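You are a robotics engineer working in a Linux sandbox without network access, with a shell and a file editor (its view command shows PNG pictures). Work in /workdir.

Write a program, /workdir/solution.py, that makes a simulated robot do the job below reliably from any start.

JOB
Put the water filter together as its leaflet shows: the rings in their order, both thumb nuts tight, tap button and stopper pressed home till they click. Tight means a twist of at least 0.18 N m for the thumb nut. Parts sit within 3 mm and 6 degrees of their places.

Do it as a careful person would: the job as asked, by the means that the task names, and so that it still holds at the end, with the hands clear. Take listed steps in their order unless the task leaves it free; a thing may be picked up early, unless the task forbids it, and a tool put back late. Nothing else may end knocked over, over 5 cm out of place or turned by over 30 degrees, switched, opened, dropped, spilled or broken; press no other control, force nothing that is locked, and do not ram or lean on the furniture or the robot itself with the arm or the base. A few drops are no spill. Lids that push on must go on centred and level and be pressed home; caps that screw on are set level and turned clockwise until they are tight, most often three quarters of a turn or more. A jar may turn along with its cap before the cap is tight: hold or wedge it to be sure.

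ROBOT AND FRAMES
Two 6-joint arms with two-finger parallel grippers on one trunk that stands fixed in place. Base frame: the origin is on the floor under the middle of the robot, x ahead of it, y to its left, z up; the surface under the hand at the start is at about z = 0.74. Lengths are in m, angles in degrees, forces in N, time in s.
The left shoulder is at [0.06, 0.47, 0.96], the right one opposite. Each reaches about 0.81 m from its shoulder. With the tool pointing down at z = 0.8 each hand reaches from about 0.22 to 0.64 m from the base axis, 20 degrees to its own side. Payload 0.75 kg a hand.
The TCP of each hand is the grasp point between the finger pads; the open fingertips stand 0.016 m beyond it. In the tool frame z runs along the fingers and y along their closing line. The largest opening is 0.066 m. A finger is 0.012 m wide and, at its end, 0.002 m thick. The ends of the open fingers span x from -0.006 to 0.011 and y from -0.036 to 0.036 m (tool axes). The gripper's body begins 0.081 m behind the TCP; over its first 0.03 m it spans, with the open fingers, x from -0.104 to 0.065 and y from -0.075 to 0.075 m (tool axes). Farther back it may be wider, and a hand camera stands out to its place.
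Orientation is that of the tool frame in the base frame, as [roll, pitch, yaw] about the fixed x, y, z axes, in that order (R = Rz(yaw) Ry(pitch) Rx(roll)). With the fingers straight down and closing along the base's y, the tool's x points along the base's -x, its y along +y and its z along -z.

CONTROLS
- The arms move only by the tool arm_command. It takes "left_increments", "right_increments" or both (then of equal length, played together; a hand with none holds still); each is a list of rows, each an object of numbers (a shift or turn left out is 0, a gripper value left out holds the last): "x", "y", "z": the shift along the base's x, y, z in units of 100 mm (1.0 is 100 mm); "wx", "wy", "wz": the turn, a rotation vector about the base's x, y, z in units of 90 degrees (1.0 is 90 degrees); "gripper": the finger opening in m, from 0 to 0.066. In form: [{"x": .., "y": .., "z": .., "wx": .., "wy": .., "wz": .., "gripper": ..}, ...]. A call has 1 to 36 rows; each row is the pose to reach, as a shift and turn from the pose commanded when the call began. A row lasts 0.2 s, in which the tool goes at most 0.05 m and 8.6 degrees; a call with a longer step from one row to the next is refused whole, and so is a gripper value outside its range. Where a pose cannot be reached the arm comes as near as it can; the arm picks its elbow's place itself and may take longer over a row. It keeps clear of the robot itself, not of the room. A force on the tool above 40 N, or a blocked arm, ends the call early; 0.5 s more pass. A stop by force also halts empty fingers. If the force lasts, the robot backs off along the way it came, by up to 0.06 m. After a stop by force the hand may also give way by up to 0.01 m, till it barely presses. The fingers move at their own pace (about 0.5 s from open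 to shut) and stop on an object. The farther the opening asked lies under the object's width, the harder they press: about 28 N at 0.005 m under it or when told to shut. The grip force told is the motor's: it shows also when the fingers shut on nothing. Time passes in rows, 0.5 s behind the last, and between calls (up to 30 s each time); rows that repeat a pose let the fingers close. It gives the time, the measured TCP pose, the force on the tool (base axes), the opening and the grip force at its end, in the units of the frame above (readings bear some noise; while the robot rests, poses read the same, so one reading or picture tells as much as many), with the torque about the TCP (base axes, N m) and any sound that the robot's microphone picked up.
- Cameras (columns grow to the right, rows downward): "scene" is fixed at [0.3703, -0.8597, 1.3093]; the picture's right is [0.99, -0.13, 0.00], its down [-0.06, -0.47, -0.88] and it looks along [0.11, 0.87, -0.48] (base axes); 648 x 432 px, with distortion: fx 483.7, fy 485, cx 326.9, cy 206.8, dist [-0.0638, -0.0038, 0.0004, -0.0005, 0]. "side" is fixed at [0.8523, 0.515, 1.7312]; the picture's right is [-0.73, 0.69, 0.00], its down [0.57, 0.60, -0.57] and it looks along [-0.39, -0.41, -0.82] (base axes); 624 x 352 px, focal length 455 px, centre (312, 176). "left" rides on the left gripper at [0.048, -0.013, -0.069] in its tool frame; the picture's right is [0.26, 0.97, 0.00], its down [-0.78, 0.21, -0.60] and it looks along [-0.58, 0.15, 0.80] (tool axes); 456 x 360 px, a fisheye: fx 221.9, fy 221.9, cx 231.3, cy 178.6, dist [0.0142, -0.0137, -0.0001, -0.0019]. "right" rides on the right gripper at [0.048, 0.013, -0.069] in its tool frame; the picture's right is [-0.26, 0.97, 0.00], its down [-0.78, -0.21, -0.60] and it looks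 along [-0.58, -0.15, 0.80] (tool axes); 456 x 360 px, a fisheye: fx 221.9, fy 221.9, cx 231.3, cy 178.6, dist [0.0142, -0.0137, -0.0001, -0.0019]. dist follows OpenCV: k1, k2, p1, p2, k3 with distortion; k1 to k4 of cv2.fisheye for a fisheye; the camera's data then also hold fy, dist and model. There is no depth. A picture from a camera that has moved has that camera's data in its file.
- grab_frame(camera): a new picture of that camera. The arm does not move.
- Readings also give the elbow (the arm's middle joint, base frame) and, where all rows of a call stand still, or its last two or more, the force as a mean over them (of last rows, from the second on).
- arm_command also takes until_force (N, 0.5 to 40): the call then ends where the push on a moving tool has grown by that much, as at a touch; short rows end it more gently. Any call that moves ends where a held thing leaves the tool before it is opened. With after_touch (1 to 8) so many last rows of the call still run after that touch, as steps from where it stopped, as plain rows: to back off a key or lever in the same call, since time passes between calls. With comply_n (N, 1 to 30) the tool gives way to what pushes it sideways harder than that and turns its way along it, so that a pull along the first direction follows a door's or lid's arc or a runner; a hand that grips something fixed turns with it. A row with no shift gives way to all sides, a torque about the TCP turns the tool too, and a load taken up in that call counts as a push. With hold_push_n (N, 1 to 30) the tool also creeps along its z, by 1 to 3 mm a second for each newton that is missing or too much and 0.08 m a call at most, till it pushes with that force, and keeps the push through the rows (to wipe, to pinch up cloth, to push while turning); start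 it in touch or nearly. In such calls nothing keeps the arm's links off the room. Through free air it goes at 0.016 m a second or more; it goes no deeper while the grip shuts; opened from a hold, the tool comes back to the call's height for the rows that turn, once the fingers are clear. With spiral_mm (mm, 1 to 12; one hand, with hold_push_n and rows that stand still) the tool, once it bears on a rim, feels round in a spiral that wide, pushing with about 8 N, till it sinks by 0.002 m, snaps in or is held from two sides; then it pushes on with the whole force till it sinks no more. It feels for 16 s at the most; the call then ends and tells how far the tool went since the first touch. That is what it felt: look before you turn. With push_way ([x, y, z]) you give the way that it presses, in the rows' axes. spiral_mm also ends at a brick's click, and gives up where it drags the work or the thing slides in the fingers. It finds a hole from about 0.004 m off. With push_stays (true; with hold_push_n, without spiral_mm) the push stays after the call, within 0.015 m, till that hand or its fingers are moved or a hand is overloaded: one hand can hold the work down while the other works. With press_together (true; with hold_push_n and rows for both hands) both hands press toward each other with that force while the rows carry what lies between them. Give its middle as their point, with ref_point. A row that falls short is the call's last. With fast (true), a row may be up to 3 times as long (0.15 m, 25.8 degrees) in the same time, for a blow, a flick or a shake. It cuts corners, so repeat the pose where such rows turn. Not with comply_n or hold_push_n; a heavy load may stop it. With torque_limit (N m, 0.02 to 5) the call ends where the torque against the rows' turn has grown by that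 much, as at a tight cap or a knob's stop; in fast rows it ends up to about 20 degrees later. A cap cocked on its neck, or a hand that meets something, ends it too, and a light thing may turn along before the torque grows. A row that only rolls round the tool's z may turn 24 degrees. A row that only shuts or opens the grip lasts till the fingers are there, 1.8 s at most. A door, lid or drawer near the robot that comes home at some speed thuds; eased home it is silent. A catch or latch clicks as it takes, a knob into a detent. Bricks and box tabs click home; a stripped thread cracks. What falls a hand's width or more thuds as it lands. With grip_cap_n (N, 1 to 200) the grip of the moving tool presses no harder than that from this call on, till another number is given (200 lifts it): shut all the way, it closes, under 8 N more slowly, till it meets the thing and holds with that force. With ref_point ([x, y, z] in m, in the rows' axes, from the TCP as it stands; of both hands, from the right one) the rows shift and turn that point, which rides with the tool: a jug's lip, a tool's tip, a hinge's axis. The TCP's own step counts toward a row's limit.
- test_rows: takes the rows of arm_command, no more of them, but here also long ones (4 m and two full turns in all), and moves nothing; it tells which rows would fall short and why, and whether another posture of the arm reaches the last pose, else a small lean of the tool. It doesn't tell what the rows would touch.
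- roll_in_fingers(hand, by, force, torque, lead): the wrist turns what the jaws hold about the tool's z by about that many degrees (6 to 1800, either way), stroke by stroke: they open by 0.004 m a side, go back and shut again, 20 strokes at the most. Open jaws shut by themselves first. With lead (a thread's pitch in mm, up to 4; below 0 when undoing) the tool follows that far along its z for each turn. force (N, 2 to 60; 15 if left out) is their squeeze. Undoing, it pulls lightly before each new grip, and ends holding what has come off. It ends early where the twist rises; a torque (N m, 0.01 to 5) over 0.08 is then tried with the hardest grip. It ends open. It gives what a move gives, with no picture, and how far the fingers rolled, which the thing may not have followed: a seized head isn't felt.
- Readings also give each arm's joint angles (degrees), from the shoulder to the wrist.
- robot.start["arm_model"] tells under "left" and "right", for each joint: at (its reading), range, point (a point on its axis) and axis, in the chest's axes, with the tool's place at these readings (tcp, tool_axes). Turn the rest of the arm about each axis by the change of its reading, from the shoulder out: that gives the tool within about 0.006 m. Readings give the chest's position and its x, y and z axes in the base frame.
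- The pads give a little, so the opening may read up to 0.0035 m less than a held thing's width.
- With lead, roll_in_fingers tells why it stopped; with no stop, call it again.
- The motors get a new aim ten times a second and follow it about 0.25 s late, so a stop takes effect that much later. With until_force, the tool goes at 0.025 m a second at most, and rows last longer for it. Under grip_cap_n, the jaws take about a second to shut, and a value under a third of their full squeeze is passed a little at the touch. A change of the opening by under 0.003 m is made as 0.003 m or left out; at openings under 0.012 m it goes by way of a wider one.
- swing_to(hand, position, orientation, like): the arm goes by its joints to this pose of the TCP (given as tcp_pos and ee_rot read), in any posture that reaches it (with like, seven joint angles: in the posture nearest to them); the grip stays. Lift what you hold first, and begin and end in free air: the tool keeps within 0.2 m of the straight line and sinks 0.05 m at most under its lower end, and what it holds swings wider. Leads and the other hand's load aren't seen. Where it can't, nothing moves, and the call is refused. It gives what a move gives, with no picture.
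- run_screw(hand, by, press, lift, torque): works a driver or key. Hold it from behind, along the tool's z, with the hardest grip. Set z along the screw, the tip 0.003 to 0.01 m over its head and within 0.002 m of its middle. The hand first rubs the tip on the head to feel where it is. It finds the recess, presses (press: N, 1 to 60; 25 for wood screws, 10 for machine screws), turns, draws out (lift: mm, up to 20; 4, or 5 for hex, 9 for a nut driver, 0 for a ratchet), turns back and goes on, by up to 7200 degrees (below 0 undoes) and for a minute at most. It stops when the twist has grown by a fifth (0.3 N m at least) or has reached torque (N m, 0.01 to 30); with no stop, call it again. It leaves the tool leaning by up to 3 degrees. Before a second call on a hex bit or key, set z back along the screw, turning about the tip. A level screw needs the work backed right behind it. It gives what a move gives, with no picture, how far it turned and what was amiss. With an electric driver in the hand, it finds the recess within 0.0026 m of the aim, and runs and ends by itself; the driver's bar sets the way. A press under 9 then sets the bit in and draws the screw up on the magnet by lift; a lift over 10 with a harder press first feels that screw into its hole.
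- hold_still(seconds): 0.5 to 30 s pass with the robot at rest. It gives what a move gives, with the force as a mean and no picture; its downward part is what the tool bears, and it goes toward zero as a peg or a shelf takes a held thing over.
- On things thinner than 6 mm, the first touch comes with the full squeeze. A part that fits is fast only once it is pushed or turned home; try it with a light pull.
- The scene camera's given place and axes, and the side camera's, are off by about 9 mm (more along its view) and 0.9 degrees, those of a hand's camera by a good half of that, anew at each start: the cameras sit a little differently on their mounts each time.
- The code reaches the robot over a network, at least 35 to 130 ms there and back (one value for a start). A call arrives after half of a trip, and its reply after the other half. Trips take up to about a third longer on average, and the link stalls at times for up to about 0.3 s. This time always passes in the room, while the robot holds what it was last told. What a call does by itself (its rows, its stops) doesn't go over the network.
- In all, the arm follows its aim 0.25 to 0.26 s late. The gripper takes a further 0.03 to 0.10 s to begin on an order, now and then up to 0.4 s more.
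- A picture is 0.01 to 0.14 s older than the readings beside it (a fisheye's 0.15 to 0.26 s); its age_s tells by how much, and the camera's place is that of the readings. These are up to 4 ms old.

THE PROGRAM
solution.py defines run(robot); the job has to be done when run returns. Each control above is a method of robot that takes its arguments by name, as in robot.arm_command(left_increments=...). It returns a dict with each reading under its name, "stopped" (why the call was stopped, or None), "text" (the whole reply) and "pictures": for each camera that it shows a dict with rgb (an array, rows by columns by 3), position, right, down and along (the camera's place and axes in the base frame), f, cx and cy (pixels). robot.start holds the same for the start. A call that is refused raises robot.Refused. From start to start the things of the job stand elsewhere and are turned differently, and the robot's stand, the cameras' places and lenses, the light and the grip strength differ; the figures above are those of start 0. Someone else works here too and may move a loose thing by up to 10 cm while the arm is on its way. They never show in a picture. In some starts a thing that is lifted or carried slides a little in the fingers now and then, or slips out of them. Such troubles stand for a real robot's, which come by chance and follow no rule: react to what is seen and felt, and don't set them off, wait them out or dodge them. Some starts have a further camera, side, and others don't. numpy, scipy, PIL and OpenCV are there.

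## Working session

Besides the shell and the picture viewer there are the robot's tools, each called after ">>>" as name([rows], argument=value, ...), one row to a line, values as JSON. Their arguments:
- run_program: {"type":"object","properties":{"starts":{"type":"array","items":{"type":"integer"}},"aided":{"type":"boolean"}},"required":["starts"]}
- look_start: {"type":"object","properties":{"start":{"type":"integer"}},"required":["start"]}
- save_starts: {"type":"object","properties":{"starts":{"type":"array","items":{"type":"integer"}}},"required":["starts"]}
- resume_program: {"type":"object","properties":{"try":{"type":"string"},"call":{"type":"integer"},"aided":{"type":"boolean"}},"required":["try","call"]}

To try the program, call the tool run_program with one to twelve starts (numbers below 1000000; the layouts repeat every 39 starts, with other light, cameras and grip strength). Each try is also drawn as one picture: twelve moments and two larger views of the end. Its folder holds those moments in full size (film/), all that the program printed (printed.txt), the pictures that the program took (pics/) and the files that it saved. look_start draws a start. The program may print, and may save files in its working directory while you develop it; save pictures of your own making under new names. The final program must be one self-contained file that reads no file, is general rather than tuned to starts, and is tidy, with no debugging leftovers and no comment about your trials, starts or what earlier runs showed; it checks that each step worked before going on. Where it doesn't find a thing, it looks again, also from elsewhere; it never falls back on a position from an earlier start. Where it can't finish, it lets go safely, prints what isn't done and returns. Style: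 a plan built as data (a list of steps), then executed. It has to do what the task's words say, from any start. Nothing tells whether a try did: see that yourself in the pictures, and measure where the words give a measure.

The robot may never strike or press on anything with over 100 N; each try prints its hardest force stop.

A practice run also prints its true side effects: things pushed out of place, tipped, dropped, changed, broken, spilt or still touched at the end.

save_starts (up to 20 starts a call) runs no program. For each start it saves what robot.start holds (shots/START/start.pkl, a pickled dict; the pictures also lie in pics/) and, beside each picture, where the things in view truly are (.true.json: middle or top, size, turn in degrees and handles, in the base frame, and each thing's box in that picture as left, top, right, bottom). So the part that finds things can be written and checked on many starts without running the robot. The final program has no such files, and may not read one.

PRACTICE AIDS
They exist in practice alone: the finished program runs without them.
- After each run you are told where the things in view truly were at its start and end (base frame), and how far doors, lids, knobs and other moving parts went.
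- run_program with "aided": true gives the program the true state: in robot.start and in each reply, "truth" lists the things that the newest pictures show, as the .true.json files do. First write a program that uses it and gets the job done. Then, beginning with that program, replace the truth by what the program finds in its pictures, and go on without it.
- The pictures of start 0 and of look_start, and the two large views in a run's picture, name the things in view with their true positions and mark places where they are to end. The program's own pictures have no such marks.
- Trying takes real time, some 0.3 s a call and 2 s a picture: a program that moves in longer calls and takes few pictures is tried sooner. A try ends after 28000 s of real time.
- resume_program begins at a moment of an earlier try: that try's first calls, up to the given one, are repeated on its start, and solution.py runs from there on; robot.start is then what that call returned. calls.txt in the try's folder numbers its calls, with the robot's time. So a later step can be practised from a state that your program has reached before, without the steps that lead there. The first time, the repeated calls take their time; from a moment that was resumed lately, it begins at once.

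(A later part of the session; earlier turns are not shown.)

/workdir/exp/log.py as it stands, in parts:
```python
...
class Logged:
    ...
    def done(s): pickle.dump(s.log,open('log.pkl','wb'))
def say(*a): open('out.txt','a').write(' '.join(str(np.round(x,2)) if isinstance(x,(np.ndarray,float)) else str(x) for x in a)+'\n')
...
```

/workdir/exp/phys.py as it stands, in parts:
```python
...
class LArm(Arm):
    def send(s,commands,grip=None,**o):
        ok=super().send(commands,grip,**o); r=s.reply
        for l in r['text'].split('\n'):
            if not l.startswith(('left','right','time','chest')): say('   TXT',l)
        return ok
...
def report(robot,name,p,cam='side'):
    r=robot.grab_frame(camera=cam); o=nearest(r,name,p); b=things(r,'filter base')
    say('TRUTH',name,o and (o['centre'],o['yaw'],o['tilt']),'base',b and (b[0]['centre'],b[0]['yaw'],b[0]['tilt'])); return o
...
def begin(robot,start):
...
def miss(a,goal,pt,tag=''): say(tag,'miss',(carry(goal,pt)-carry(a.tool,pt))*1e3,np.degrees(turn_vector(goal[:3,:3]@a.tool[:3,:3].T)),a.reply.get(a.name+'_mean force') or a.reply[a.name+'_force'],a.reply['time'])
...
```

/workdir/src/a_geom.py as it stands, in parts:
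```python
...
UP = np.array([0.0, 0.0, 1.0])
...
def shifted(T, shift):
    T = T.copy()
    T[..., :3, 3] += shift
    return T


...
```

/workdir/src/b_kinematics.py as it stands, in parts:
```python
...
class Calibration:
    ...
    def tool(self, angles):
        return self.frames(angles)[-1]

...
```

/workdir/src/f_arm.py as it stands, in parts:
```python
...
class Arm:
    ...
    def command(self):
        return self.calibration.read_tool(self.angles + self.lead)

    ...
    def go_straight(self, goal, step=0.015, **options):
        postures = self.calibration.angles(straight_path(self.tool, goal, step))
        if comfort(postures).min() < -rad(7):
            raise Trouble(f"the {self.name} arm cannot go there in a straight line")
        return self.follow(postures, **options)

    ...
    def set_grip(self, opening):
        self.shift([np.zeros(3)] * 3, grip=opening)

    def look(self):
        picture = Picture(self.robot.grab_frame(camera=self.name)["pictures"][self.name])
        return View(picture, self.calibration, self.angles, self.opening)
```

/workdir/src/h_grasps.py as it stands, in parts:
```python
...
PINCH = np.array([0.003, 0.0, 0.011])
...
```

```bash
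cd /workdir; cat src/d_shapes.py src/e_fitting.py
```

```text
# ---------------------------------------------------------------- shapes

TABLE, BOARD = 0.740, 0.752


class Kind:
    """A sort of part, made of upright tubes: inner and outer radius, bottom, top, x, y (mm).

    The grip is given by its width, its height and its distance from the axis."""

    def __init__(self, name, colour, tubes, grip=(0, 0, 0), glass=(), count=2, two_faced=False):
        self.name, self.colour, self.count, self.two_faced = name, colour, count, two_faced
        self.solids = 1e-3 * np.array([list(tube) + [0] * (6 - len(tube)) for tube in [*tubes, *glass]], float)
        self.tubes = self.solids[:len(tubes)]
        self.width, self.grip_height, self.grip_radius = 1e-3 * np.array(grip)
        self.radius = self.tubes[:, 1].max()
        self.bottom, self.top = self.tubes[:, 2].min(), self.tubes[:, 3].max()
        self.extent = math.hypot(self.radius, max(self.top, -self.bottom))
        self.rims = self._rims()

    def _rims(self):
        """Points along all circular edges: place, tangent, outward direction, spacing."""
        rows = []
        for inner, outer, low, high, x, y in self.tubes:
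            for radius, outward in ((outer, 1), (inner, -1)) if inner else ((outer, 1),):
                count = int(np.clip(radius / 0.0005, 12, 96))
                angle = (np.arange(count) + 0.5) * 2 * math.pi / count
                spoke = np.column_stack([np.cos(angle), np.sin(angle), np.zeros(count)])
                for z, upward in ((low, -1), (high, 1)):
                    rows.append(np.column_stack([radius * spoke + [x, y, z], np.cross(UP, spoke),
                                                 outward * spoke + upward * UP,
                                                 np.full(count, radius * 2 * math.pi / count)]))
        return np.vstack(rows)

    def edges(self, eye):
        """The rims and the side outlines that can be seen from the eye, in the same form."""
        rows = [self.rims]
        for _, outer, low, high, x, y in self.tubes:
            distance, count = math.hypot(eye[0] - x, eye[1] - y), min(int((high - low) / 0.003), 16)
            for side in (-1, 1) if distance > outer and count else ():
                angle = math.atan2(eye[1] - y, eye[0] - x) + side * math.acos(outer / distance)
                c, s, step = math.cos(angle), math.sin(angle), (high - low) / count
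                rows.append(np.array([[x + outer * c, y + outer * s, low + (i + 0.5) * step, 0, 0, 1, c, s, 0, step]
                                      for i in range(count)]))
        rows = np.vstack(rows)
        return rows[self.depth(eye, rows[:, :3] + 3e-4 * rows[:, 6:9]) < 1e-5]

    def depth(self, eye, points, beyond=0.0):
        """How far the lines from the eye to the points, and so much beyond, run inside the body."""
        inner, outer, low, high = self.tubes.T[:4]
        way = points - eye
        length = norm(way, axis=1, keepdims=True)
        way = way / length + 1e-12
        first, second = (low - eye[2]) / way[:, 2:], (high - eye[2]) / way[:, 2:]
        enter, leave = np.minimum(first, second).clip(0), np.minimum(np.maximum(first, second), length + beyond)
        offset = eye[:2] - self.tubes[:, 4:]
        flat = (way[:, :2] ** 2).sum(1, keepdims=True)
        nearest = -(way[:, :2] @ offset.T) / flat
        total = 0.0
        for radius, sign in ((outer, 1), (inner, -1)):
            half = np.sqrt((nearest ** 2 - ((offset ** 2).sum(1) - radius ** 2) / flat).clip(0))
            total = total + sign * (np.minimum(leave, nearest + half) - np.maximum(enter, nearest - half)).clip(0)
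        return total.sum(1)

    def distance(self, points):
        """Distance of points from the body; negative inside."""
        inner, outer, low, high, x, y = self.solids.T
        radius, z = np.hypot(points[..., :1] - x, points[..., 1:2] - y), points[..., 2:]
        across, along = np.maximum(radius - outer, np.where(inner > 0, inner - radius, -1)), np.maximum(low - z, z - high)
        return (np.hypot(across.clip(0), along.clip(0)) + np.maximum(across, along).clip(max=0)).min(-1)


BASE = Kind("base", None, [(0, 87.7, 0, 38), (0, 85, 38, 124.4), (0, 88.1, 124.4, 133.4), (78.3, 78.9, 133.4, 143),
                           (0, 3.8, 133.4, 199, 0, 39), (0, 3.75, 199, 219.2, 0, 39),
                           (0, 3.8, 133.4, 199, 0, -39), (0, 3.75, 199, 219.2, 0, -39),
                           (0, 11, 39, 62.4, 116.1), (0, 3.3, 62.4, 75, 116.1)], glass=[(0, 13, 22, 60, 100)], count=1)
BUTTON = Kind("tap button", "red", [(0, 13.3, -9, 9)], grip=(26, 1, 0), count=1)
SEAT = Kind("rubber seat", "blue", [(5.5, 28, -4.5, 4.5)], grip=(56, 2, 0), two_faced=True)
MINERAL = Kind("mineral ring", "pink", [(5.5, 20, -9, 9)], grip=(40, 0, 0), two_faced=True)
CARBON = Kind("carbon ring", "black", [(5.5, 19.8, -9, 9)], grip=(40, 0, 0), two_faced=True)
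SAND = Kind("sand ring", "yellow", [(5.5, 20, -9, 9)], grip=(40, 0, 0), two_faced=True)
CANDLE = Kind("ceramic candle", None, [(4, 26.6, -31, 30)], grip=(54, 14, 0))
NUT = Kind("thumb nut", "blue", [(3.9, 14.3, -8, 8)], grip=(29, 1, 0))
TANK = Kind("upper tank", None, [(81.7, 86.4, -52.5, -42), (82, 86.4, 40, 52)], grip=(5, 36, 84),
            glass=[(82, 86, -42, 40)], count=1, two_faced=True)
LID = Kind("tank lid", None, [(0, 79, -17, -8), (0, 88.1, -8, -5), (14.3, 18.3, -5, 17)], grip=(37, 6, 0), count=1)
STOPPER = Kind("filler stopper", "blue", [(0, 13, -12.5, -2), (0, 19, -2, 12)], grip=(38, 6, 0), count=1)
KINDS = (BASE, BUTTON, SEAT, MINERAL, CARBON, SAND, CANDLE, NUT, TANK, LID, STOPPER)


# ---------------------------------------------------------------- fitting shapes to pictures

FLAT = np.array([0.02, 0.02, 3e-4, 0.002, 0.002, 1e-4])
LOOSE = np.array([0.02, 0.02, 0.02, 0.3, 0.3, 1e-4])
FIXED = np.full(6, 1e-5)


@dataclass(eq=False)
class Thing:
    """A part, with its pose in the room (in the tool frame while held) and how sure that is, in its own axes."""
    kind: Kind
    pose: np.ndarray
    spread: np.ndarray = field(default_factory=FLAT.copy)
    holder: Calibration = None

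    @property
    def place(self):
        return self.pose[:3, 3]

    @property
    def axis(self):
        return self.pose[:3, 2]


@dataclass(eq=False)
class View:
    """A picture, where it was taken from, and the error found in that."""
    picture: Picture
    calibration: Calibration = None
    angles: np.ndarray = None
    opening: float = 0.0
    slack: float = 1.0
    error: np.ndarray = field(default_factory=lambda: np.zeros(6))

    def camera(self):
        arm = self.calibration
        return nudged(arm.tool(self.angles) @ arm.mount() if arm else self.picture.read_pose, self.error)

    def tool(self):
        return self.camera() @ inverse(self.calibration.mount())

    def stiffness(self):
        """Inverse covariance of the camera's error: mostly play in the arm's joints."""
        spread = np.diag(np.r_[[5e-4] * 3, [0.001] * 3] ** 2)
        if self.calibration:
            play = self.calibration.camera_slopes(self.angles)[:, :6] * np.r_[[0.0015] * 3, [0.003] * 3]
            spread = spread + play @ play.T
        return np.linalg.inv(spread * self.slack ** 2)

    def locate(self, thing, camera):
        """The thing's pose in the camera's frame."""
        return inverse(thing.holder.mount() if thing.holder else camera) @ thing.pose

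    def sees(self, points, others, camera):
        """Which points (camera frame) lie in the picture, clear of the fingers and of other things."""
        seen = self.picture.contains(self.picture.project(points))
        if self.calibration and seen.any():
            mount = self.calibration.mount()
            seen &= ~behind_fingers(mount[:3, 3], carry(mount, points), self.opening)
        ways = points / norm(points, axis=1, keepdims=True)
        for other in others if seen.any() else ():
            if other.holder in (None, self.calibration):
                T = self.locate(other, camera)
                if (norm(T[:3, 3]) ** 2 - (ways @ T[:3, 3]) ** 2).min() < other.kind.extent ** 2:
                    seen &= other.kind.depth(inverse(T)[:3, 3], carry(inverse(T), points)) < 5e-4
        return seen


@dataclass
class Edges:
    """Points on a thing's edges as one view should show them."""
    pixels: np.ndarray
    normals: np.ndarray
    slopes: np.ndarray
    share: np.ndarray
    outline: np.ndarray
    points: np.ndarray


def expected_edges(view, thing, others=()):
    camera, picture = view.camera(), view.picture
    T = view.locate(thing, camera)
    if thing.holder not in (None, view.calibration) or angle_between(T[:3, 3], UP) > 1.1 + thing.kind.extent / norm(T[:3, 3]):
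        return None
    eye = inverse(T)[:3, 3]
    rows = thing.kind.edges(eye)
    if len(rows):
        rows = rows[view.sees(carry(T, rows[:, :3]), [other for other in others if other is not thing], camera)]
    if len(rows) < 6:
        return None
    points, outward = rows[:, :3], rows[:, 6:9]
    seen = carry(T, points)
    slopes = picture.slopes(seen) @ T[:3, :3]
    tangents = np.einsum("nij,nj->ni", slopes, rows[:, 3:6])
    stretch = norm(tangents, axis=1) + 1e-9
    normals = tangents[:, ::-1] * [1, -1] / stretch[:, None]
    normals *= np.where(np.einsum("ni,nij,nj->n", normals, slopes, outward) < 0, -1, 1)[:, None]
    push = np.einsum("ni,nij->nj", normals, slopes)
    return Edges(picture.project(seen), normals, np.hstack([push, np.cross(points, push)]),
                 (stretch * rows[:, 9] / 4).clip(max=1), thing.kind.depth(eye, points + 3e-4 * outward, 1.0) < 1e-5, points)


def contrast(change):
    """Strength of a change in colour; hue counts for more than brightness."""
    grey = change.mean(-1)
    return np.sqrt(0.5 * grey ** 2 + 1.5 * ((change - grey[..., None]) ** 2).sum(-1))


def nearest_edges(picture, edges, reach, colour=None):
    """Offset to the likeliest edge across each expected point, and how much it counts."""
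    along = np.arange(-reach - 1, reach + 1.01, 0.5)
    line = edges.pixels[:, None] + edges.normals[:, None] * along[:, None]
    sideways = (edges.normals[:, ::-1] * [1, -1])[:, None]
    profile = sum(picture.sample(line + step * sideways) for step in (-1, 0, 1)) / 3
    strength, along = contrast(profile[:, 2:] - profile[:, :-2]), along[1:-1]
    before, peak, after = strength[:, :-2], strength[:, 1:-1], strength[:, 2:]
    merit = np.sqrt(peak) * np.exp(-0.5 * (along[1:-1] / reach) ** 2) * ((peak >= before) & (peak > after))
    if colour:
        inside, outside = (picture.sample(line[:, 2:-2] + step * edges.normals[:, None], picture.likeness(colour))
                           for step in (-2, 2))
        merit *= np.where(edges.outline[:, None], 0.3 + (inside - outside).clip(0), 0.3 + inside)
    best = np.arange(len(merit)), merit.argmax(1)
    before, peak, after = before[best], peak[best], after[best]
    offset = along[1:-1][best[1]] + 0.25 * ((before - after) / (before - 2 * peak + after - 1e-9)).clip(-2, 2)
    return offset, ((peak - 2.5) / 8).clip(0, 1) * (merit[best] > 0) * edges.share


def adjust(views, things, reaches=(5, 3, 2, 2), others=(), calibrations=()):
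    """Moves things, cameras and the given calibrations till the things' edges lie on those in the pictures."""
    blocks = list(views) + list(things) + list(calibrations)
    ends = np.cumsum([18 if isinstance(block, Calibration) else 6 for block in blocks])
    slots = {id(block): np.arange(start, end) for block, start, end in zip(blocks, np.r_[0, ends], ends)}
    expected = [thing.pose for thing in things]
    prior = block_diag(*[view.stiffness() for view in views], *[np.diag(thing.spread ** -2.0) for thing in things],
                       *[np.diag(arm.spread ** -2.0) for arm in calibrations])
    for reach in reaches:
        pull = prior @ np.concatenate([-view.error for view in views]
                                      + [difference(thing.pose, start) for thing, start in zip(things, expected)]
                                      + [arm.expected - arm.errors for arm in calibrations])
        terms = []
        for view in views:
            camera = view.camera()
            moves, index = np.eye(6), slots[id(view)]
            if view.calibration in calibrations:
                moves = np.hstack([moves, view.calibration.camera_slopes(view.angles)])
                index = np.r_[index, slots[id(view.calibration)]]
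            for thing in things:
                edges = expected_edges(view, thing, [*things, *others])
                if edges:
                    seen_from = 0 * moves if thing.holder else -adjoint(inverse(view.locate(thing, camera))) @ moves
                    terms.append((np.r_[slots[id(thing)], index], edges.slopes @ np.hstack([np.eye(6), seen_from]),
                                  edges.outline, *nearest_edges(view.picture, edges, reach, thing.kind.colour)))
        step = np.zeros(ends[-1])
        for scale in (reach, reach / 2, max(reach / 4, 0.6)):
            H, b = prior.copy(), pull.copy()
            for index, J, outline, offset, weight in terms:
                weight = weight / (1 + ((offset - J @ step[index]) / scale) ** 2)
                # An outline may look a little too wide or narrow all round, through blur and glare.
                widen = weight * outline
                weighted = J.T * weight - np.outer(J.T @ widen, widen) / (widen.sum() + 0.25 ** -2)
                H[np.ix_(index, index)] += weighted @ J
                b[index] += weighted @ offset
            step = np.linalg.solve(H, b)
        for view in views:
            view.error = view.error + step[slots[id(view)]]
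        for thing in things:
            thing.pose = nudged(thing.pose, step[slots[id(thing)]])
        for arm in calibrations:
            arm.errors = arm.errors + step[slots[id(arm)]]


def agreement(views, thing, others=()):
    """The share of a thing's expected edges that the views show, and how many points were expected."""
    found = total = 0.0
    for view in views:
        edges = expected_edges(view, thing, others)
        if edges:
            offset, weight = nearest_edges(view.picture, edges, 2, thing.kind.colour)
            found += weight @ np.exp(-offset ** 2)
            total += edges.share.sum()
    return found / max(total, 1.0), total
```

```bash
cd /workdir; cat src/f_arm.py src/g_room.py src/h_grasps.py
```

```text
# ---------------------------------------------------------------- moving an arm

WIDE_OPEN = 0.066
# The joints are springs with dry friction that grows with their load.
LINK_WEIGHTS = (16.0, 10.0, 4.0)
GIVE = np.radians([0.44, 0.205, 0.18, 0.55, 0.45, 2.8])
STICTION = np.radians([0.26, 0.11, 0.11, 0.1, 0.08, 0.27])
DRAG = np.radians([0.0, 0.1, 0.1, 0.0, 0.0, 0.0])


class Trouble(Exception):
    """A step did not work out."""


def sag_and_friction(angles, push=(0.0, 0.0, 0.0)):
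    """How far a command has to lead each joint to bear the arm and a push at the tool, and how much more to move it."""
    *frames, tool = joint_frames(angles)
    ends = [T[:3, 3] for T in (frames[1], frames[2], frames[4], tool)]
    levers = [weight * (end - start) for weight, start, end in zip(LINK_WEIGHTS, ends, ends[1:])]
    load = np.array([T[:3, axis] @ np.cross(sum(levers[first:], np.zeros(3)), UP)
                     for T, axis, first in zip(frames, JOINT_AXES, (0, 0, 1, 2, 2, 3))]) + np.dot(push, jacobian(angles)[:3])
    return GIVE * load, STICTION + DRAG * abs(load)


def straight_path(start, goal, step, turn_step=5.0):
    """Evenly spaced poses on the line from start (left out) to goal."""
    shift, vector = goal[:3, 3] - start[:3, 3], turn_vector(goal[:3, :3] @ start[:3, :3].T)
    count = max(1, math.ceil(norm(shift) / step), math.ceil(deg(norm(vector)) / turn_step))
    return np.array([pose(start[:3, 3] + part * shift, turn(part * vector) @ start[:3, :3])
                     for part in np.arange(1, count + 1) / count])


def joint_path(postures, step=0.03, turn_step=6.5):
    """Postures along the joints' straight way through the given ones (the first left out), a row apart."""
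    path = []
    for start, end in zip(postures, postures[1:]):
        tools = joint_frames(np.linspace(start, end, 9))[-1]
        shift = norm(np.diff(tools[:, :3, 3], axis=0), axis=1).max()
        swing = Rotation.from_matrix(tools[1:, :3, :3] @ np.swapaxes(tools[:-1, :3, :3], 1, 2)).magnitude().max()
        count = math.ceil(max(8 * shift / step, deg(8 * swing) / turn_step, deg(abs(end - start).max()) / 10, 1e-3))
        path.extend(np.linspace(start, end, count + 1)[1:])


class Arm:
    """One arm, moved in true poses. It keeps count of how far its command leads each joint."""

    def __init__(self, robot, name):
        self.robot, self.name = robot, name
        start = robot.start
        shoulder = np.add(start["chest position"], start["arm_model"][name]["point"][1])
        mount = inverse(self.read_pose(start)) @ Picture(start["pictures"][name]).read_pose
        self.calibration = Calibration(shoulder, mount)
        self.held = None
        self.note(start)
        self.lead = sag_and_friction(self.angles)[0]

    def read_pose(self, reply):
        rotation = Rotation.from_euler("xyz", reply[self.name + "_ee_rot"], degrees=True)
        return pose(reply[self.name + "_tcp_pos"], rotation.as_matrix())

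    def note(self, reply):
        self.reply = reply
        self.angles = self.calibration.read_angles(self.read_pose(reply))
        self.opening = reply[self.name + "_opening"]

    @property
    def tool(self):
        return self.calibration.tool(self.angles)

    def command(self):
        return self.calibration.read_tool(self.angles + self.lead)

    def send(self, commands, grip=None, **options):
        """Plays commanded poses as rows. Afterwards the lead is what the joints have not followed."""
        start, rows = self.command(), []
        for T in commands:
            values = np.r_[(T[:3, 3] - start[:3, 3]) / 0.1, turn_vector(T[:3, :3] @ start[:3, :3].T) / (math.pi / 2)]
            rows.append(dict(zip(("x", "y", "z", "wx", "wy", "wz"), values.round(6).tolist())))
            if grip is not None:
                rows[-1]["gripper"] = float(np.clip(grip, 0, WIDE_OPEN))
        self.note(self.robot.arm_command(**{self.name + "_increments": rows}, **options))
        stopped = self.reply["stopped"]
        self.lead = np.zeros(6) if stopped else np.nan_to_num(self.calibration.read_angles(commands[-1]) - self.angles)
        return not stopped

    def follow(self, postures, grip=None, rest=2, **options):
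        """Goes through the postures, leading each joint by its sag and friction. Tells whether it got to the end."""
        for first in range(0, len(postures), 32):
            aims, lead, last, run = [], self.lead, self.angles, np.zeros(6)
            for posture in postures[first:first + 32]:
                sag, friction = sag_and_friction(posture)
                lead = (lead + 12 * (posture - last)).clip(sag - friction, sag + friction)
                run = np.where(run * (posture - last) < 0, 0, run) + posture - last
                aims.append(self.calibration.read_tool(posture + lead))
                last = posture
            if not self.send(aims + aims[-1:] * rest, grip, **options):
                return False
            self.lead = np.where(abs(run) > rad(0.7), lead, self.lead.clip(sag - friction, sag + friction))
        return True

    def go_straight(self, goal, step=0.015, **options):
        postures = self.calibration.angles(straight_path(self.tool, goal, step))
        if comfort(postures).min() < -rad(7):
            raise Trouble(f"the {self.name} arm cannot go there in a straight line")
        return self.follow(postures, **options)

    def shift(self, steps, **options):
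        """Shifts the command as it stands, which leaves the joints' leads as they are while they keep their way."""
        return self.send([shifted(self.command(), step) for step in steps], **options)

    def home_in(self, goal, point, back=UP, tolerance=4e-4, tries=5):
        """Brings a point of the tool to where it is in the goal pose, arriving from the same side each time."""
        sideways = unit(np.cross(UP, goal[:3, 3] - self.calibration.shoulder[:3, 3]))
        away = 0.016 * back + 0.009 * sideways
        poses = [*straight_path(self.tool, shifted(goal, 0.7 * away), 0.015), *straight_path(shifted(goal, 0.7 * away), goal, 0.004)]
        self.follow(self.calibration.angles(np.array(poses)))
        for _ in range(tries):
            miss = carry(goal, point) - carry(self.tool, point)
            if norm(miss - 0.7 * (miss @ back) * back) < tolerance:
                break
            self.shift([miss + part * away for part in (1, 1, 0.7, 0.45, 0.2, 0, 0, 0)])

        self.shift([np.zeros(3)] * 3, grip=opening)

    def look(self):
        picture = Picture(self.robot.grab_frame(camera=self.name)["pictures"][self.name])
        return View(picture, self.calibration, self.angles, self.opening)


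# ---------------------------------------------------------------- keeping clear

BOARD_SIZE = np.array([0.165, 0.44])
PLATFORM_FRONT, PLATFORM_TOP = 0.17, 0.833


def finger_balls():
    """Points on one finger (y outward from its pad), each with the room it should keep."""
    balls = []
    for z in (16, 9, 1, -8, -18, -30, -42, -56, -70):
        back = 16 - z
        xs = np.linspace(-1.9 - 0.36 * min(back, 73), 29 if z < -45 else 7.8 + 0.205 * back, 2 + (back > 10) + (back > 40))
        balls += [(x, y, z, 0.05 * back) for x in xs for y in (0.1 * back, min(1.9 + 0.43 * back, 27))]
    return 1e-3 * np.array(balls)


FINGER_BALLS = finger_balls()
HAND_BALLS = 1e-3 * np.array(
    [(x, y, z, 22) for z in (-100, -128) for x, y in
     [(x, y) for x in (-20, 20) for y in (-56, -19, 19, 56)] + [(x, y) for x in (-85, -52) for y in (-14, 14)]]
    + [(48, 0, -72, 22), (45, 0, -100, 22), (0, 0, -160, 40), (0, 0, -200, 44)])


def gripper_balls(opening):
    finger = FINGER_BALLS + [0, opening / 2, 0, 0]
    return np.vstack([finger, finger * [1, -1, 1, 1], HAND_BALLS])


def arm_balls(calibration, postures, opening, load=None):
    """Centres [posture, ball, axis] and radii of balls that cover the forearm, the gripper and what it holds."""
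    frames = calibration.frames(postures)
    balls = gripper_balls(opening)
    if load is not None:
        rim = carry(load.pose, load.kind.rims[::6, :3])
        balls = np.vstack([balls, np.column_stack([rim, np.full(len(rim), 0.002)])])
    forearm = np.outer([0, 0.06, 0.12, 0.18, 0.24], UP)
    return (np.concatenate([carry(frames[-1], balls[:, :3]), carry(frames[2], forearm)], axis=1),
            np.r_[balls[:, 3], 0.05, 0.04, 0.035, 0.035, 0.04])


def box_distance(excess):
    """Distance from a box, given how far points lie beyond it along each axis."""
    return norm(excess.clip(0), axis=-1) + excess.max(-1).clip(max=0)


class Room:
    """What stands around: the table, the board, the parts and the robot."""

    def __init__(self, arms):
        self.arms, self.things = arms, []
        self.board = None

    def beyond_board(self, points):
        """How far points lie outside the board, along each of its axes."""
        return abs(carry(inverse(self.board), points)) - np.r_[BOARD_SIZE, (BOARD - TABLE) / 2]

    def ground_distance(self, points):
        if self.board is None:
            return points[..., 2] - BOARD
        return np.minimum(points[..., 2] - TABLE, box_distance(self.beyond_board(points)))

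    def clearance(self, arm, postures, opening, load=None, ignore=(), things=None):
        """For each posture the least room that the arm and its load keep, at most 0.03."""
        room = np.full(len(postures), -1.0)
        allowed = np.flatnonzero(comfort(postures) > 0)
        for first in range(0, len(allowed), 500):
            index = allowed[first:first + 500]
            points, radii = arm_balls(arm.calibration, postures[index], opening, load)
            gaps = np.minimum(self.ground_distance(points), self.robot_distance(arm, points) - 0.008) - radii
            for thing in self.things if things is None else things:
                if thing not in ignore and thing.holder is None:
                    near = norm(points - thing.place, axis=-1) < thing.kind.extent + radii + 0.03
                    distance = thing.kind.distance(carry(inverse(thing.pose), points[near]))
                    gaps[near] = np.minimum(gaps[near], distance - np.broadcast_to(radii, near.shape)[near])
            room[index] = gaps.min(1).clip(max=0.03)
        return room

    def robot_distance(self, arm, points):
        """Distance from the platform, the arm's own foot and the other arm."""
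        distance = box_distance(points[..., ::2] - [PLATFORM_FRONT, PLATFORM_TOP])
        shoulder = arm.calibration.shoulder[:3, 3]
        distance = np.minimum(distance, box_distance(np.stack(
            [norm(points[..., :2] - shoulder[:2], axis=-1) - 0.075, points[..., 2] - shoulder[2] - 0.04], -1)))
        for other in self.arms:
            if other is not arm:
                centres, radii = arm_balls(other.calibration, other.angles[None], other.opening, other.held)
                near = norm(points - centres[0].mean(0), axis=-1) < 0.55
                if near.any():
                    gaps, nearest = cKDTree(centres[0]).query(points[near], distance_upper_bound=0.15)
                    distance[near] = np.minimum(distance[near], gaps - np.r_[radii, 0][nearest] - 0.005)
        return distance

    def route(self, arm, goal, opening):
        """Postures on a clear way to the goal: straight for the joints, or raised from the shoulder on the way."""
        ends = self.clearance(arm, np.array([arm.angles, goal]), opening, arm.held)
        wanted = min(0.02, ends.min() - 0.001)
        best, most = None, -1.0
        for up, down in sorted(np.ndindex(6, 6), key=sum):
            lift = np.radians([0, -1, 0, 0, 0, 0]) * np.array([0, 5, 10, 16, 24, 34])[:, None]
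            corners = [arm.angles] + [arm.angles + lift[up]] * bool(up) + [goal + lift[down]] * bool(down) + [goal]
            path = joint_path(corners, 0.012, 4)
            room = self.clearance(arm, path, opening, arm.held)
            from_ends = np.minimum(np.arange(len(path)) + 1, np.arange(len(path))[::-1])
            spare = (room - np.minimum(0.02, wanted + 0.002 * from_ends)).min()
            if spare > most:
                best, most = corners, spare
            if spare >= 0:
                break
        if most < -0.012:
            raise Trouble(f"no clear way for the {arm.name} arm")
        return joint_path(best)

    def travel(self, arm, goal, grip=None):
        if not arm.follow(self.route(arm, goal, max(arm.opening, grip or 0)), grip):
            raise Trouble(f"the {arm.name} arm was stopped: {arm.reply['stopped']}")


# ---------------------------------------------------------------- choosing grasps

PINCH = np.array([0.003, 0.0, 0.011])
FINGERS_DOWN = np.diag([-1.0, 1.0, -1.0])
FLIP = pose(rotation=np.diag([1.0, -1.0, -1.0]))
SPINS = np.array([spun(angle) for angle in np.radians(np.arange(0, 360, 12))])


def grasp_pose(kind, lean, rise=0.0, side=0):
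    """The tool in a part's frame, closing across its axis and leaning from it by so many degrees."""
    R = turn([0, -rad(lean), 0]) @ FINGERS_DOWN
    height = kind.grip_height + rise if abs(lean) < 90 else max(kind.grip_height - 2 * abs(kind.grip_height), kind.bottom + 0.009) - rise
    if kind is STOPPER or 60 < abs(lean) < 120:
        height = kind.grip_height + rise * math.cos(rad(lean))
    return pose([0, side * kind.grip_radius, height] - R @ PINCH, R)


def grasps_of(kind):
    """All the ways to hold a kind of part, and what each costs."""
    choices = [(lean, rise, side) for lean in range(-174, 180, 6) for rise in (0, 0.002, 0.004)
               for side in ((-1, 1) if kind.grip_radius else (0,))]
    return (np.array([grasp_pose(kind, *choice) for choice in choices]),
            np.array([abs(math.sin(rad(lean))) ** 2 + 150 * rise + 0.3 * (lean < 0) for lean, rise, _ in choices]))


def gap_for(kind, spare=0.016):
    return min(kind.width + spare, WIDE_OPEN)


def way_back(tools):
    """The steepest way out from between open fingers."""
    across = tools[..., :3, 1]
    way = UP - across * across[..., 2:]
    return way / norm(way, axis=-1, keepdims=True)


def rate_tools(room, arm, tools, opening, heights, things=None, ways=None):
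    """A cost for each pose of the tool, infinite if it or the way back from it is out of reach or blocked."""
    cost = np.where(tools[:, 2, 2] < -0.15, 0.0, np.inf)
    ways = way_back(tools) if ways is None else np.broadcast_to(ways, (len(tools), 3))
    least = np.full(len(tools), 0.01)
    for height in heights:
        index = np.flatnonzero(np.isfinite(cost))
        postures = arm.calibration.angles(shifted(tools[index], height * ways[index]))
        least[index] = np.minimum(least[index], room.clearance(arm, postures, opening, things=things))
        strain = np.exp(-comfort(postures).clip(0) / rad(8)) * 3 + 0.15 * np.nan_to_num(postures[:, 3] ** 2 + postures[:, 5] ** 2)
        cost[index] = np.where(least[index] > 0.001, np.maximum(cost[index], strain), np.inf)
    return cost + 3 * np.exp(-least / 0.002)


def rate_grasps(room, arm, part, grasps, opening, heights, things=None, ways=None):
    """For each grasp the best pose of the tool round the part's axis, and its cost."""
    tools = (part @ SPINS)[None] @ grasps[:, None]
    cost = rate_tools(room, arm, tools.reshape(-1, 4, 4), opening, heights, things, ways).reshape(tools.shape[:2])
    best = np.arange(len(grasps)), cost.argmin(1)
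    return tools[best], cost[best]
```

```bash
cd /workdir; cat exp/log.py exp/phys.py exp/e13.py exp/e12.py; cat dev.py lib_dev.py mk.sh; cat cals.json | head -c 600
```

```text
import pickle, time
class Logged:
    def __init__(s,r): s.r=r; s.start=r.start; s.Refused=r.Refused; s.log=[('start',{},dict(r.start))]
    def __getattr__(s,n):
        def f(**k):
            r=getattr(s.r,n)(**k); s.log.append((n,k,dict(r))); return r
        return f
    def done(s): pickle.dump(s.log,open('log.pkl','wb'))
def say(*a): open('out.txt','a').write(' '.join(str(np.round(x,2)) if isinstance(x,(np.ndarray,float)) else str(x) for x in a)+'\n')
np.set_printoptions(suppress=True,linewidth=200)
DOWN=np.diag([-1.,1,-1])
def toolR(az,tilt=0,roll=0): return turn([0,0,rad(az)])@turn([0,-rad(tilt),0])@DOWN@turn([0,0,rad(roll)])
def radial(a,p): s=a.calibration.shoulder[:3,3]; return deg(math.atan2(p[1]-s[1],p[0]-s[0]))
import json
class LArm(Arm):
    def send(s,commands,grip=None,**o):
        ok=super().send(commands,grip,**o); r=s.reply
        for l in r['text'].split('\n'):
            if not l.startswith(('left','right','time','chest')): say('   TXT',l)
        return ok
def things(r,name): return [o for o in r['truth'] if o['name']==name]
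def nearest(r,name,p): return min(things(r,name),key=lambda o:norm(np.array(o['centre'])[:len(p)]-p),default=None)
def report(robot,name,p,cam='side'):
    r=robot.grab_frame(camera=cam); o=nearest(r,name,p); b=things(r,'filter base')
    say('TRUTH',name,o and (o['centre'],o['yaw'],o['tilt']),'base',b and (b[0]['centre'],b[0]['yaw'],b[0]['tilt'])); return o
def base_pose(b): y=rad(b['yaw']); return pose([b['centre'][0]-0.0195*math.sin(y),b['centre'][1]+0.0195*math.cos(y),BOARD],turn([0,0,y-math.pi/2]))
def begin(robot,start):
    robot=Logged(robot); resumed='arm_model' not in robot.start or robot.start.get('time',0)>0.1
    if resumed: robot.start=pickle.load(open(f'/workdir/shots/{start}/start.pkl','rb'))
    arms={h:LArm(robot,h) for h in HANDS}
    for h,a in arms.items(): a.calibration.errors=np.array(json.load(open('/workdir/cals.json'))[f'runs/005_start{start}'][h])
    if resumed:
        r=robot.hold_still(seconds=0.5)
        for a in arms.values(): a.note(r); a.lead=sag_and_friction(a.angles)[0]
    import sys; sys.path.insert(0,'/workdir'); import lib_dev
    T=robot.grab_frame(camera='side')['truth']; room=Room(list(arms.values())); K={k.name:k for k in KINDS}
    for o in T:
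        if o['name']=='filter base': B=base_pose(o); room.things.append(Thing(BASE,B))
        elif o['name'] in K: room.things.append(Thing(K[o['name']],pose(o['centre'])))
    room.board=base_pose(things({'truth':lib_dev.truth(start)},'filter base')[0])@pose([0.0395,0,-0.006])
    return robot,arms,room,B
def miss(a,goal,pt,tag=''): say(tag,'miss',(carry(goal,pt)-carry(a.tool,pt))*1e3,np.degrees(turn_vector(goal[:3,:3]@a.tool[:3,:3].T)),a.reply.get(a.name+'_mean force') or a.reply[a.name+'_force'],a.reply['time'])
Q=np.array([0.003,0,0.011])
def find(room,kind,p): return min([t for t in room.things if t.kind is kind],key=lambda t:norm(t.place[:2]-p))
def plan(room,t,target,entry,arms=None):
    G,c0=grasps_of(t.kind); best=None; t0=time.time()
    for a in arms or room.arms:
        T1,c1=rate_grasps(room,a,t.pose,G,gap_for(t.kind),(0,0.02,0.05)); ok=np.isfinite(c1)
        if not ok.any(): continue
        T2,c2=rate_grasps(room,a,target,G[ok],gap_for(t.kind,0.008),(0,entry/2,entry+0.016),[x for x in room.things if x is not t]+[Thing(t.kind,target)],UP)
        c=c0[ok]+c1[ok]+c2; i=c.argmin()
        if best is None or c[i]<best[0]: best=(c[i],a,T1[ok][i],T2[i],G[ok][i])
    say('plan',t.kind.name,best[0],best[1].name,'lean',deg(angle_between(best[4][:3,2],-UP)),np.degrees(best[1].calibration.angles(best[2])),np.degrees(best[1].calibration.angles(best[3])),time.time()-t0)
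    return best[1:]
def park(room,a): room.travel(a,a.calibration.angles(pose([0.27,a.calibration.shoulder[1,3]*1.1,1.08],toolR(0,0))),0.066)
def take(robot,room,a,t,T1,G):
    back=way_back(T1); room.travel(a,a.calibration.angles(shifted(T1,0.05*back)),gap_for(t.kind))
    a.home_in(shifted(T1,0.012*back),PINCH,back,0.001,2); a.go_straight(T1,0.004); miss(a,T1,PINCH,'pick')
    a.set_grip(0); say('opening',a.opening*1e3); p=t.place.copy(); t.holder=a.calibration; t.pose=inverse(G); a.held=t
    a.go_straight(shifted(T1,0.05*UP)); o=report(robot,t.kind.name,p[:2],a.name)
    if o and norm(np.array(o['centre'])[:2]-p[:2])<0.02: say('in hand',carry(inverse(a.tool),o['centre'])*1e3,t.place*1e3)
def let_go(a,spare=0.010):
    t=a.held; t.pose=a.tool@t.pose; t.holder=None; a.held=None; a.set_grip(gap_for(t.kind,spare))
def run(robot):
    robot,arms,room,B=begin(robot,0)
    try:
        a=arms['left']; park(room,arms['right'])
        t=Thing(BUTTON,pose([0.343,0.308,0.761])); room.things.append(t)
        target=B@pose([0.1161,0,0.075+0.009-0.008])
        a,T1,T2,G=plan(room,t,target,0.012,[a])
        for az,tl,d in ((0,20,0.06),(60,0,0.05),(-50,35,0.05)):
            R=toolR(radial(a,t.place)+az,tl); room.travel(a,a.calibration.angles(pose(t.place+d*UP-R@[-0.01,0,0.0],R)),0.066); a.look()
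        take(robot,room,a,t,T1,G)
        H=shifted(T2,0.011*UP); room.travel(a,a.calibration.angles(shifted(H,0.04*UP))); a.look(); a.home_in(H,PINCH); miss(a,H,PINCH,'hover'); a.look()
        say('CALLS',len(robot.log))
        for i in range(9):
            a.go_straight(shifted(H,-0.002*(i+1)*UP),0.002) if i<0 else a.shift([-0.002*UP]*3); miss(a,H,PINCH,f'down {2*i+2}'); report(robot,'tap button',target[:2,3],'left')
    finally: robot.done()
def run(robot):
    robot,arms,room,B=begin(robot,0); rng=np.random.default_rng(2)
    try:
        for h,sg in (('left',1),('right',-1)):
            a=arms[h]
            for p,tl in (([0.45,0.3,1.0],0),([0.6,0.25,1.0],30),([0.65,0.15,1.02],55),([0.3,0.4,0.86],0),([0.55,0.3,0.9],40)):
                p=np.array(p)*[1,sg,1]; G=pose(p,toolR(radial(a,p)+rng.uniform(-15,15),tl)); say('GOAL',h,p,tl,np.degrees(a.calibration.angles(G)))
                room.travel(a,a.calibration.angles(shifted(G,0.04*UP))); miss(a,shifted(G,0.04*UP),Q,'travel')
                a.home_in(G,Q,tries=0); miss(a,G,Q,'first')
                away=0.016*UP+0.009*unit(np.cross(UP,p-a.calibration.shoulder[:3,3]))
                for i in range(3):
                    m=carry(G,Q)-carry(a.tool,Q); a.shift([m+k*away for k in (1,1,.7,.45,.2,0,0,0)]); miss(a,G,Q,'cycle')
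                a.shift([-z*1e-3*UP for z in (2,4,6,7,7,7)]); miss(a,shifted(G,-0.007*UP),Q,'shift7')
                a.shift([-z*1e-3*UP for z in (4,8,12,15,15,15)]); miss(a,shifted(G,-0.022*UP),Q,'shift22')
                a.go_straight(shifted(G,-0.04*UP),0.005); miss(a,shifted(G,-0.04*UP),Q,'straight40')
            room.travel(a,a.calibration.angles(pose([0.27,sg*0.47,1.1],toolR(0,0))))
    finally: robot.done()
import sys,glob
for _f in sorted(glob.glob('/workdir/src/*.py')): exec(compile(open(_f).read(),_f,'exec'))
from lib_dev import *
np.set_printoptions(precision=2,suppress=True,linewidth=200)
def eul(e): return Rotation.from_euler('xyz',e,degrees=True).as_matrix()
def dots(a,uvs,k=2,col=(0,255,0),r=12):
    for u in uvs: cv2.circle(a,tuple(np.rint(((u+.5)*k-.5)*16).astype(int)),r,col,-1,cv2.LINE_AA,4)
    return a
from scipy.optimize import least_squares
KIND={k.name:k for k in KINDS}; KIND['filter base']=BASE
def true_thing(o):
    k=KIND[o['name']]; c=np.array(o['centre'])
    if k is BASE:
        y=rad(o['yaw']); return Thing(k,pose([c[0]-0.0195*math.sin(y),c[1]+0.0195*math.cos(y),BOARD],turn([0,0,y-math.pi/2])),np.array([1e-3,1e-3,1e-5,1e-5,1e-5,0.01]))
    if o['tilt']==0:
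        z=min((TABLE,BOARD),key=lambda z:abs(z-o['foot_top_z'][0])); c[2]=z-k.bottom if abs(z-o['foot_top_z'][0])<0.002 else c[2]
        return Thing(k,pose(c),np.array([3e-4,3e-4,1e-4,1e-4,1e-4,1e-4]))
def log_views(run,cals=None):
    log=pickle.load(open(run+'/log.pkl','rb')); st=log[0][2]; out=[]; last=st
    cals=cals or {h:Calibration([0.06,0.47 if h=='left' else -0.47,0.96],inverse(pose(st[h+'_tcp_pos'],eul(st[h+'_ee_rot'])))@Picture(st['pictures'][h]).read_pose) for h in HANDS}
    for i,(name,k,r) in enumerate(log):
        if 'left_tcp_pos' in r: last=r
        if name=='grab_frame' and k['camera'] in HANDS:
            h=k['camera']; v=View(Picture(r['pictures'][h]),cals[h],cals[h].read_angles(pose(last[h+'_tcp_pos'],eul(last[h+'_ee_rot']))),last[h+'_opening']); v.i=i; v.h=h; v.truth=r.get('truth'); out.append(v)
    return out,cals,log
def overlay(v,things,k=2,others=(),gam=1):
    a=up((255*(v.picture.rgb/255.)**gam).astype(np.uint8),k)
    for t in things:
        e=expected_edges(v,t,list(things)+list(others))
        if e: dots(a,e.pixels[e.outline],k,r=10+2*k); dots(a,e.pixels[~e.outline],k,(255,0,255),r=10+2*k)
    return a
import pickle, json, numpy as np, cv2
from PIL import Image
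def load(s): return pickle.load(open(f'/workdir/shots/{s}/start.pkl','rb'))
def truth(s):
    out=[]
    for c in ['side','scene','left','right']:
        try: t=json.load(open(f'/workdir/shots/{s}/pics/000_{c}.true.json'))['things']
        except: continue
        for o in t:
            if not any(o['name']==p['name'] and o.get('centre')==p.get('centre') for p in out): out.append(o)
    return out
def up(a,k): return cv2.resize(a,None,fx=k,fy=k,interpolation=cv2.INTER_CUBIC)
def save(a,n): Image.fromarray(a).save('/workdir/v/'+n+'.png')
import glob, os
def montage(files,name,cols=4,k=1,crop=None):
    ims=[]
    for f in files:
        a=np.array(Image.open(f).convert('RGB'))
        if crop: a=a[crop[1]:crop[3],crop[0]:crop[2]]
        a=up(a,k) if k!=1 else a.copy()
        cv2.putText(a,os.path.basename(f)[:-4],(5,18),0,0.6,(255,0,255),2); ims.append(a)
    tile(ims,name,cols)
def tile(ims,name,cols=4):
    H=max(a.shape[0] for a in ims);W=max(a.shape[1] for a in ims)
    ims=[np.pad(a,((0,H-a.shape[0]),(0,W-a.shape[1]),(0,0))) for a in ims]
    while len(ims)%cols: ims.append(ims[0]*0)
    save(np.vstack([np.hstack(ims[i:i+cols]) for i in range(0,len(ims),cols)]),name)
#!/bin/bash
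cd /workdir; cat src/*.py exp/log.py "$@" > solution.py; python -m py_compile solution.py
{"runs/005_start0": {"left": [-0.002073, 0.004252, 0.003087, 0.010373, 0.00462, -0.037342, 0.001729, -0.000182, 0.000216, 0.000797, -0.005268, -0.000451, -0.002726, 0.002326, 0.004326, 0.003208, -0.004525, -0.008044], "right": [0.019398, 0.00582, -0.001115, -0.073006, -0.018086, 0.071133, -0.003743, 0.003198, -0.000957, -0.004725, -0.0077, 0.004224, -0.001655, -0.001909, 0.007714, -0.002778, 0.001908, -0.012786]}, "runs/005_start27": {"left": [0.02122, 0.000227, -0.002748, -0.079843, 0.006193, -0.040791, -0.00039, 0.003672, -6.4e-05, -0.003337, -0.002446, 0.004621, 0.002937, -0.00677, -0.00471
```

View /workdir/start0/pics/000_scene.png

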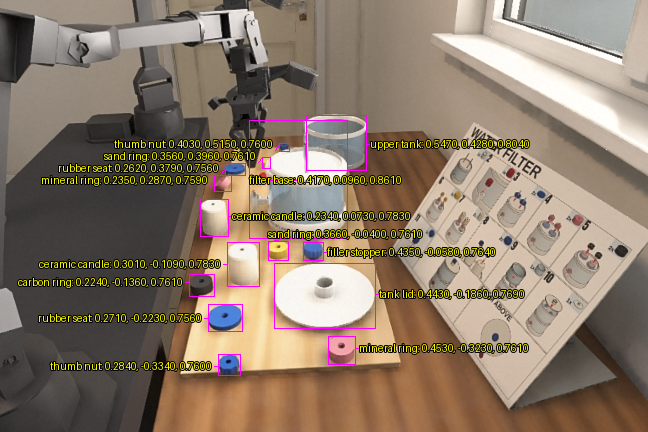

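View /workdir/start0/pics/000_side.png

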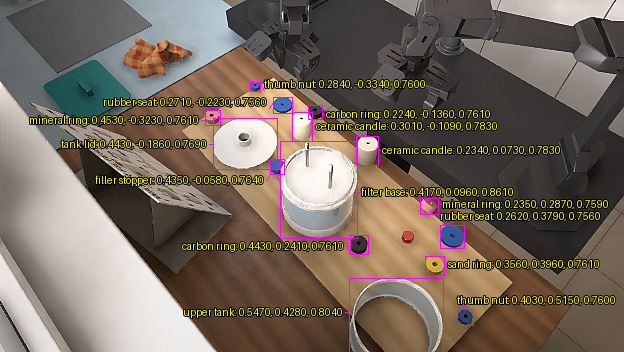

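```bash
cd /workdir; tail -8 runs/020_start0/calls.txt | cut -c1-200; grep -v TXT runs/020_start0/out.txt | tail -22; grep TXT runs/020_start0/out.txt | sort | uniq -c | sort -rn | head -10 | cut -c1-250; tail -3 runs/015_start0/calls.txt | cut -c1-200
```

```text
34 58.3 s arm_command
35 58.4 s grab_frame
36 59.7 s arm_command
37 59.8 s grab_frame
38 61.0 s arm_command
39 61.1 s grab_frame
40 62.4 s arm_command
41 62.5 s grab_frame
opening 26.4
TRUTH tap button None base ([0.417, 0.096, 0.861], -93.0, 0)
hover miss [ 0.66 -0.82  1.01] [-0.42 -0.17 -0.57] [2.63, -2.06, 2.5] 50.0
CALLS 24
down 2 miss [ 0.53 -0.28  1.53] [-0.21  0.01 -0.45] [1.36, -0.88, 3.84] 51.4
TRUTH tap button None base ([0.417, 0.096, 0.861], -93.0, 0)
down 4 miss [ 0.55 -0.21  3.62] [-0.31 -0.08 -0.46] [0.88, 0.13, 3.51] 52.9
TRUTH tap button None base ([0.417, 0.096, 0.861], -93.0, 0)
down 6 miss [0.56 0.1  5.02] [-0.22 -0.09 -0.44] [1.6, -1.2, 4.13] 54.2
TRUTH tap button None base ([0.417, 0.096, 0.861], -93.0, 0)
down 8 miss [0.46 0.49 7.32] [-0.21 -0.09 -0.44] [1.67, -1.03, 3.81] 55.6
TRUTH tap button None base ([0.417, 0.096, 0.861], -93.0, 0)
down 10 miss [ 0.54  0.28 10.22] [-0.2   0.01 -0.44] [1.28, -1.16, 3.95] 56.9
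TRUTH tap button None base ([0.417, 0.096, 0.861], -93.0, 0)
down 12 miss [ 0.75  0.25 12.01] [-0.31 -0.08 -0.45] [0.79, -0.45, 3.77] 58.3
TRUTH tap button None base ([0.417, 0.096, 0.861], -93.0, 0)
down 14 miss [ 0.96 -0.24 14.01] [-0.21 -0.09 -0.43] [1.67, -1.03, 3.53] 59.7
TRUTH tap button None base ([0.417, 0.096, 0.861], -93.0, 0)
down 16 miss [ 0.94 -0.24 15.31] [-0.2   0.   -0.33] [1.49, -1.39, 4.22] 61.0
TRUTH tap button None base ([0.417, 0.096, 0.861], -93.0, 0)
down 18 miss [ 0.63  0.31 15.52] [ 0.01  0.09 -0.51] [0.63, 0.22, 6.93] 62.4
TRUTH tap button None base ([0.417, 0.096, 0.861], -93.0, 0)
231 230.7 s swing_to
232 230.8 s grab_frame
233 230.9 s grab_frame
```

```bash
cd /workdir; cat > exp/e14.py <<'E'
def run(robot):
    robot,arms,room,B=begin(robot,0)
    try:
        a=arms['left']; H=a.tool.copy(); a.lead=np.zeros(6)
        for i in range(14):
            a.send([shifted(a.command(),-0.0015*UP)]*3); miss(a,H,PINCH,f'down {1.5*i+1.5}'); say(sorted(k for k in a.reply if not k.startswith(('left','right'))),a.opening*1e3); report(robot,'tap button',H[:2,3],'left')
            if a.reply['left_mean force'][2]>34: break
        a.set_grip(0.04); a.go_straight(shifted(a.tool,0.05*UP)); a.look()
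    finally: robot.done()
E
./mk.sh exp/phys.py exp/e14.py
```

```text
(no output)
```

>>> resume_program(try="runs/020_start0", call=41, aided=true)

```text
start 0: the program crashed; ended at 85 s after 32 calls; force stops 0; side effects: none; picture: runs/021_start0/film.png
truly, at the start (base frame, m): filter base middle [0.417, 0.096, 0.861], turned -93.0 degrees; rubber seat middle [0.262, 0.379, 0.756], turned 15.0 degrees; mineral ring middle [0.235, 0.287, 0.759], turned 17.0 degrees; upper tank middle [0.547, 0.428, 0.804], turned -121.0 degrees; carbon ring middle [0.443, 0.241, 0.761], turned -71.0 degrees; ceramic candle middle [0.234, 0.073, 0.783], turned 157.0 degrees; rubber seat middle [0.271, -0.223, 0.756], turned -120.0 degrees; mineral ring middle [0.453, -0.323, 0.761], turned -106.0 degrees; carbon ring middle [0.224, -0.136, 0.761], turned 73.0 degrees; sand ring middle [0.356, 0.396, 0.761], turned 104.0 degrees; sand ring middle [0.366, -0.04, 0.761], turned -144.0 degrees; ceramic candle middle [0.301, -0.109, 0.783], turned -176.0 degrees; tank lid middle [0.443, -0.186, 0.769], turned -93.0 degrees; thumb nut middle [0.403, 0.515, 0.76], turned -81.0 degrees; thumb nut middle [0.284, -0.334, 0.76], turned -125.0 degrees; filler stopper middle [0.435, -0.058, 0.764], turned -111.0 degrees
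truly, at the end (base frame, m): filter base middle [0.418, 0.096, 0.861], turned -92.0 degrees; rubber seat middle [0.262, 0.379, 0.756], turned 15.0 degrees; mineral ring middle [0.235, 0.287, 0.759], turned 17.0 degrees; upper tank middle [0.547, 0.428, 0.804], turned -121.0 degrees; carbon ring middle [0.443, 0.241, 0.761], turned -71.0 degrees; ceramic candle middle [0.234, 0.073, 0.783], turned 157.0 degrees; rubber seat middle [0.271, -0.223, 0.756], turned -120.0 degrees; mineral ring middle [0.453, -0.323, 0.761], turned -106.0 degrees; carbon ring middle [0.225, -0.136, 0.761], turned 73.0 degrees; sand ring middle [0.356, 0.396, 0.761], turned 104.0 degrees; sand ring middle [0.366, -0.04, 0.761], turned -144.0 degrees; ceramic candle middle [0.301, -0.109, 0.783], turned -176.0 degrees; tank lid middle [0.443, -0.186, 0.769], turned -93.0 degrees; thumb nut middle [0.403, 0.515, 0.76], turned -81.0 degrees; thumb nut middle [0.284, -0.334, 0.76], turned -125.0 degrees; filler stopper middle [0.436, -0.058, 0.764], turned -111.0 degrees
Traceback (most recent call last):
  File "solution.py", line 975, in run
    a.set_grip(0.04); a.go_straight(shifted(a.tool,0.05*UP)); a.look()
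                      ~~~~~~~~~~~~~^^^^^^^^^^^^^^^^^^^^^^^^^
  File "solution.py", line 704, in go_straight
    return self.follow(postures, **options)
           ~~~~~~~~~~~^^^^^^^^^^^^^^^^^^^^^
  File "solution.py", line 695, in follow
    if not self.send(aims + aims[-1:] * rest, grip, **options):
           ~~~~~~~~~^^^^^^^^^^^^^^^^^^^^^^^^^^^^^^^^^^^^^^^^^^
  File "solution.py", line 921, in send
    ok=super().send(commands,grip,**o); r=s.reply
  File "solution.py", line 680, in send
    self.note(self.robot.arm_command(**{self.name + "_increments": rows}, **options))
              ~~~~~~~~~~~~~~~~~~~~~~^^^^^^^^^^^^^^^^^^^^^^^^^^^^^^^^^^^^^^^^^^^^^^^^
  File "solution.py", line 910, in f
    r=getattr(s.r,n)(**k); s.log.append((n,k,dict(r))); return r
Refused: row 1 steps farther than a row can; nothing moved
```

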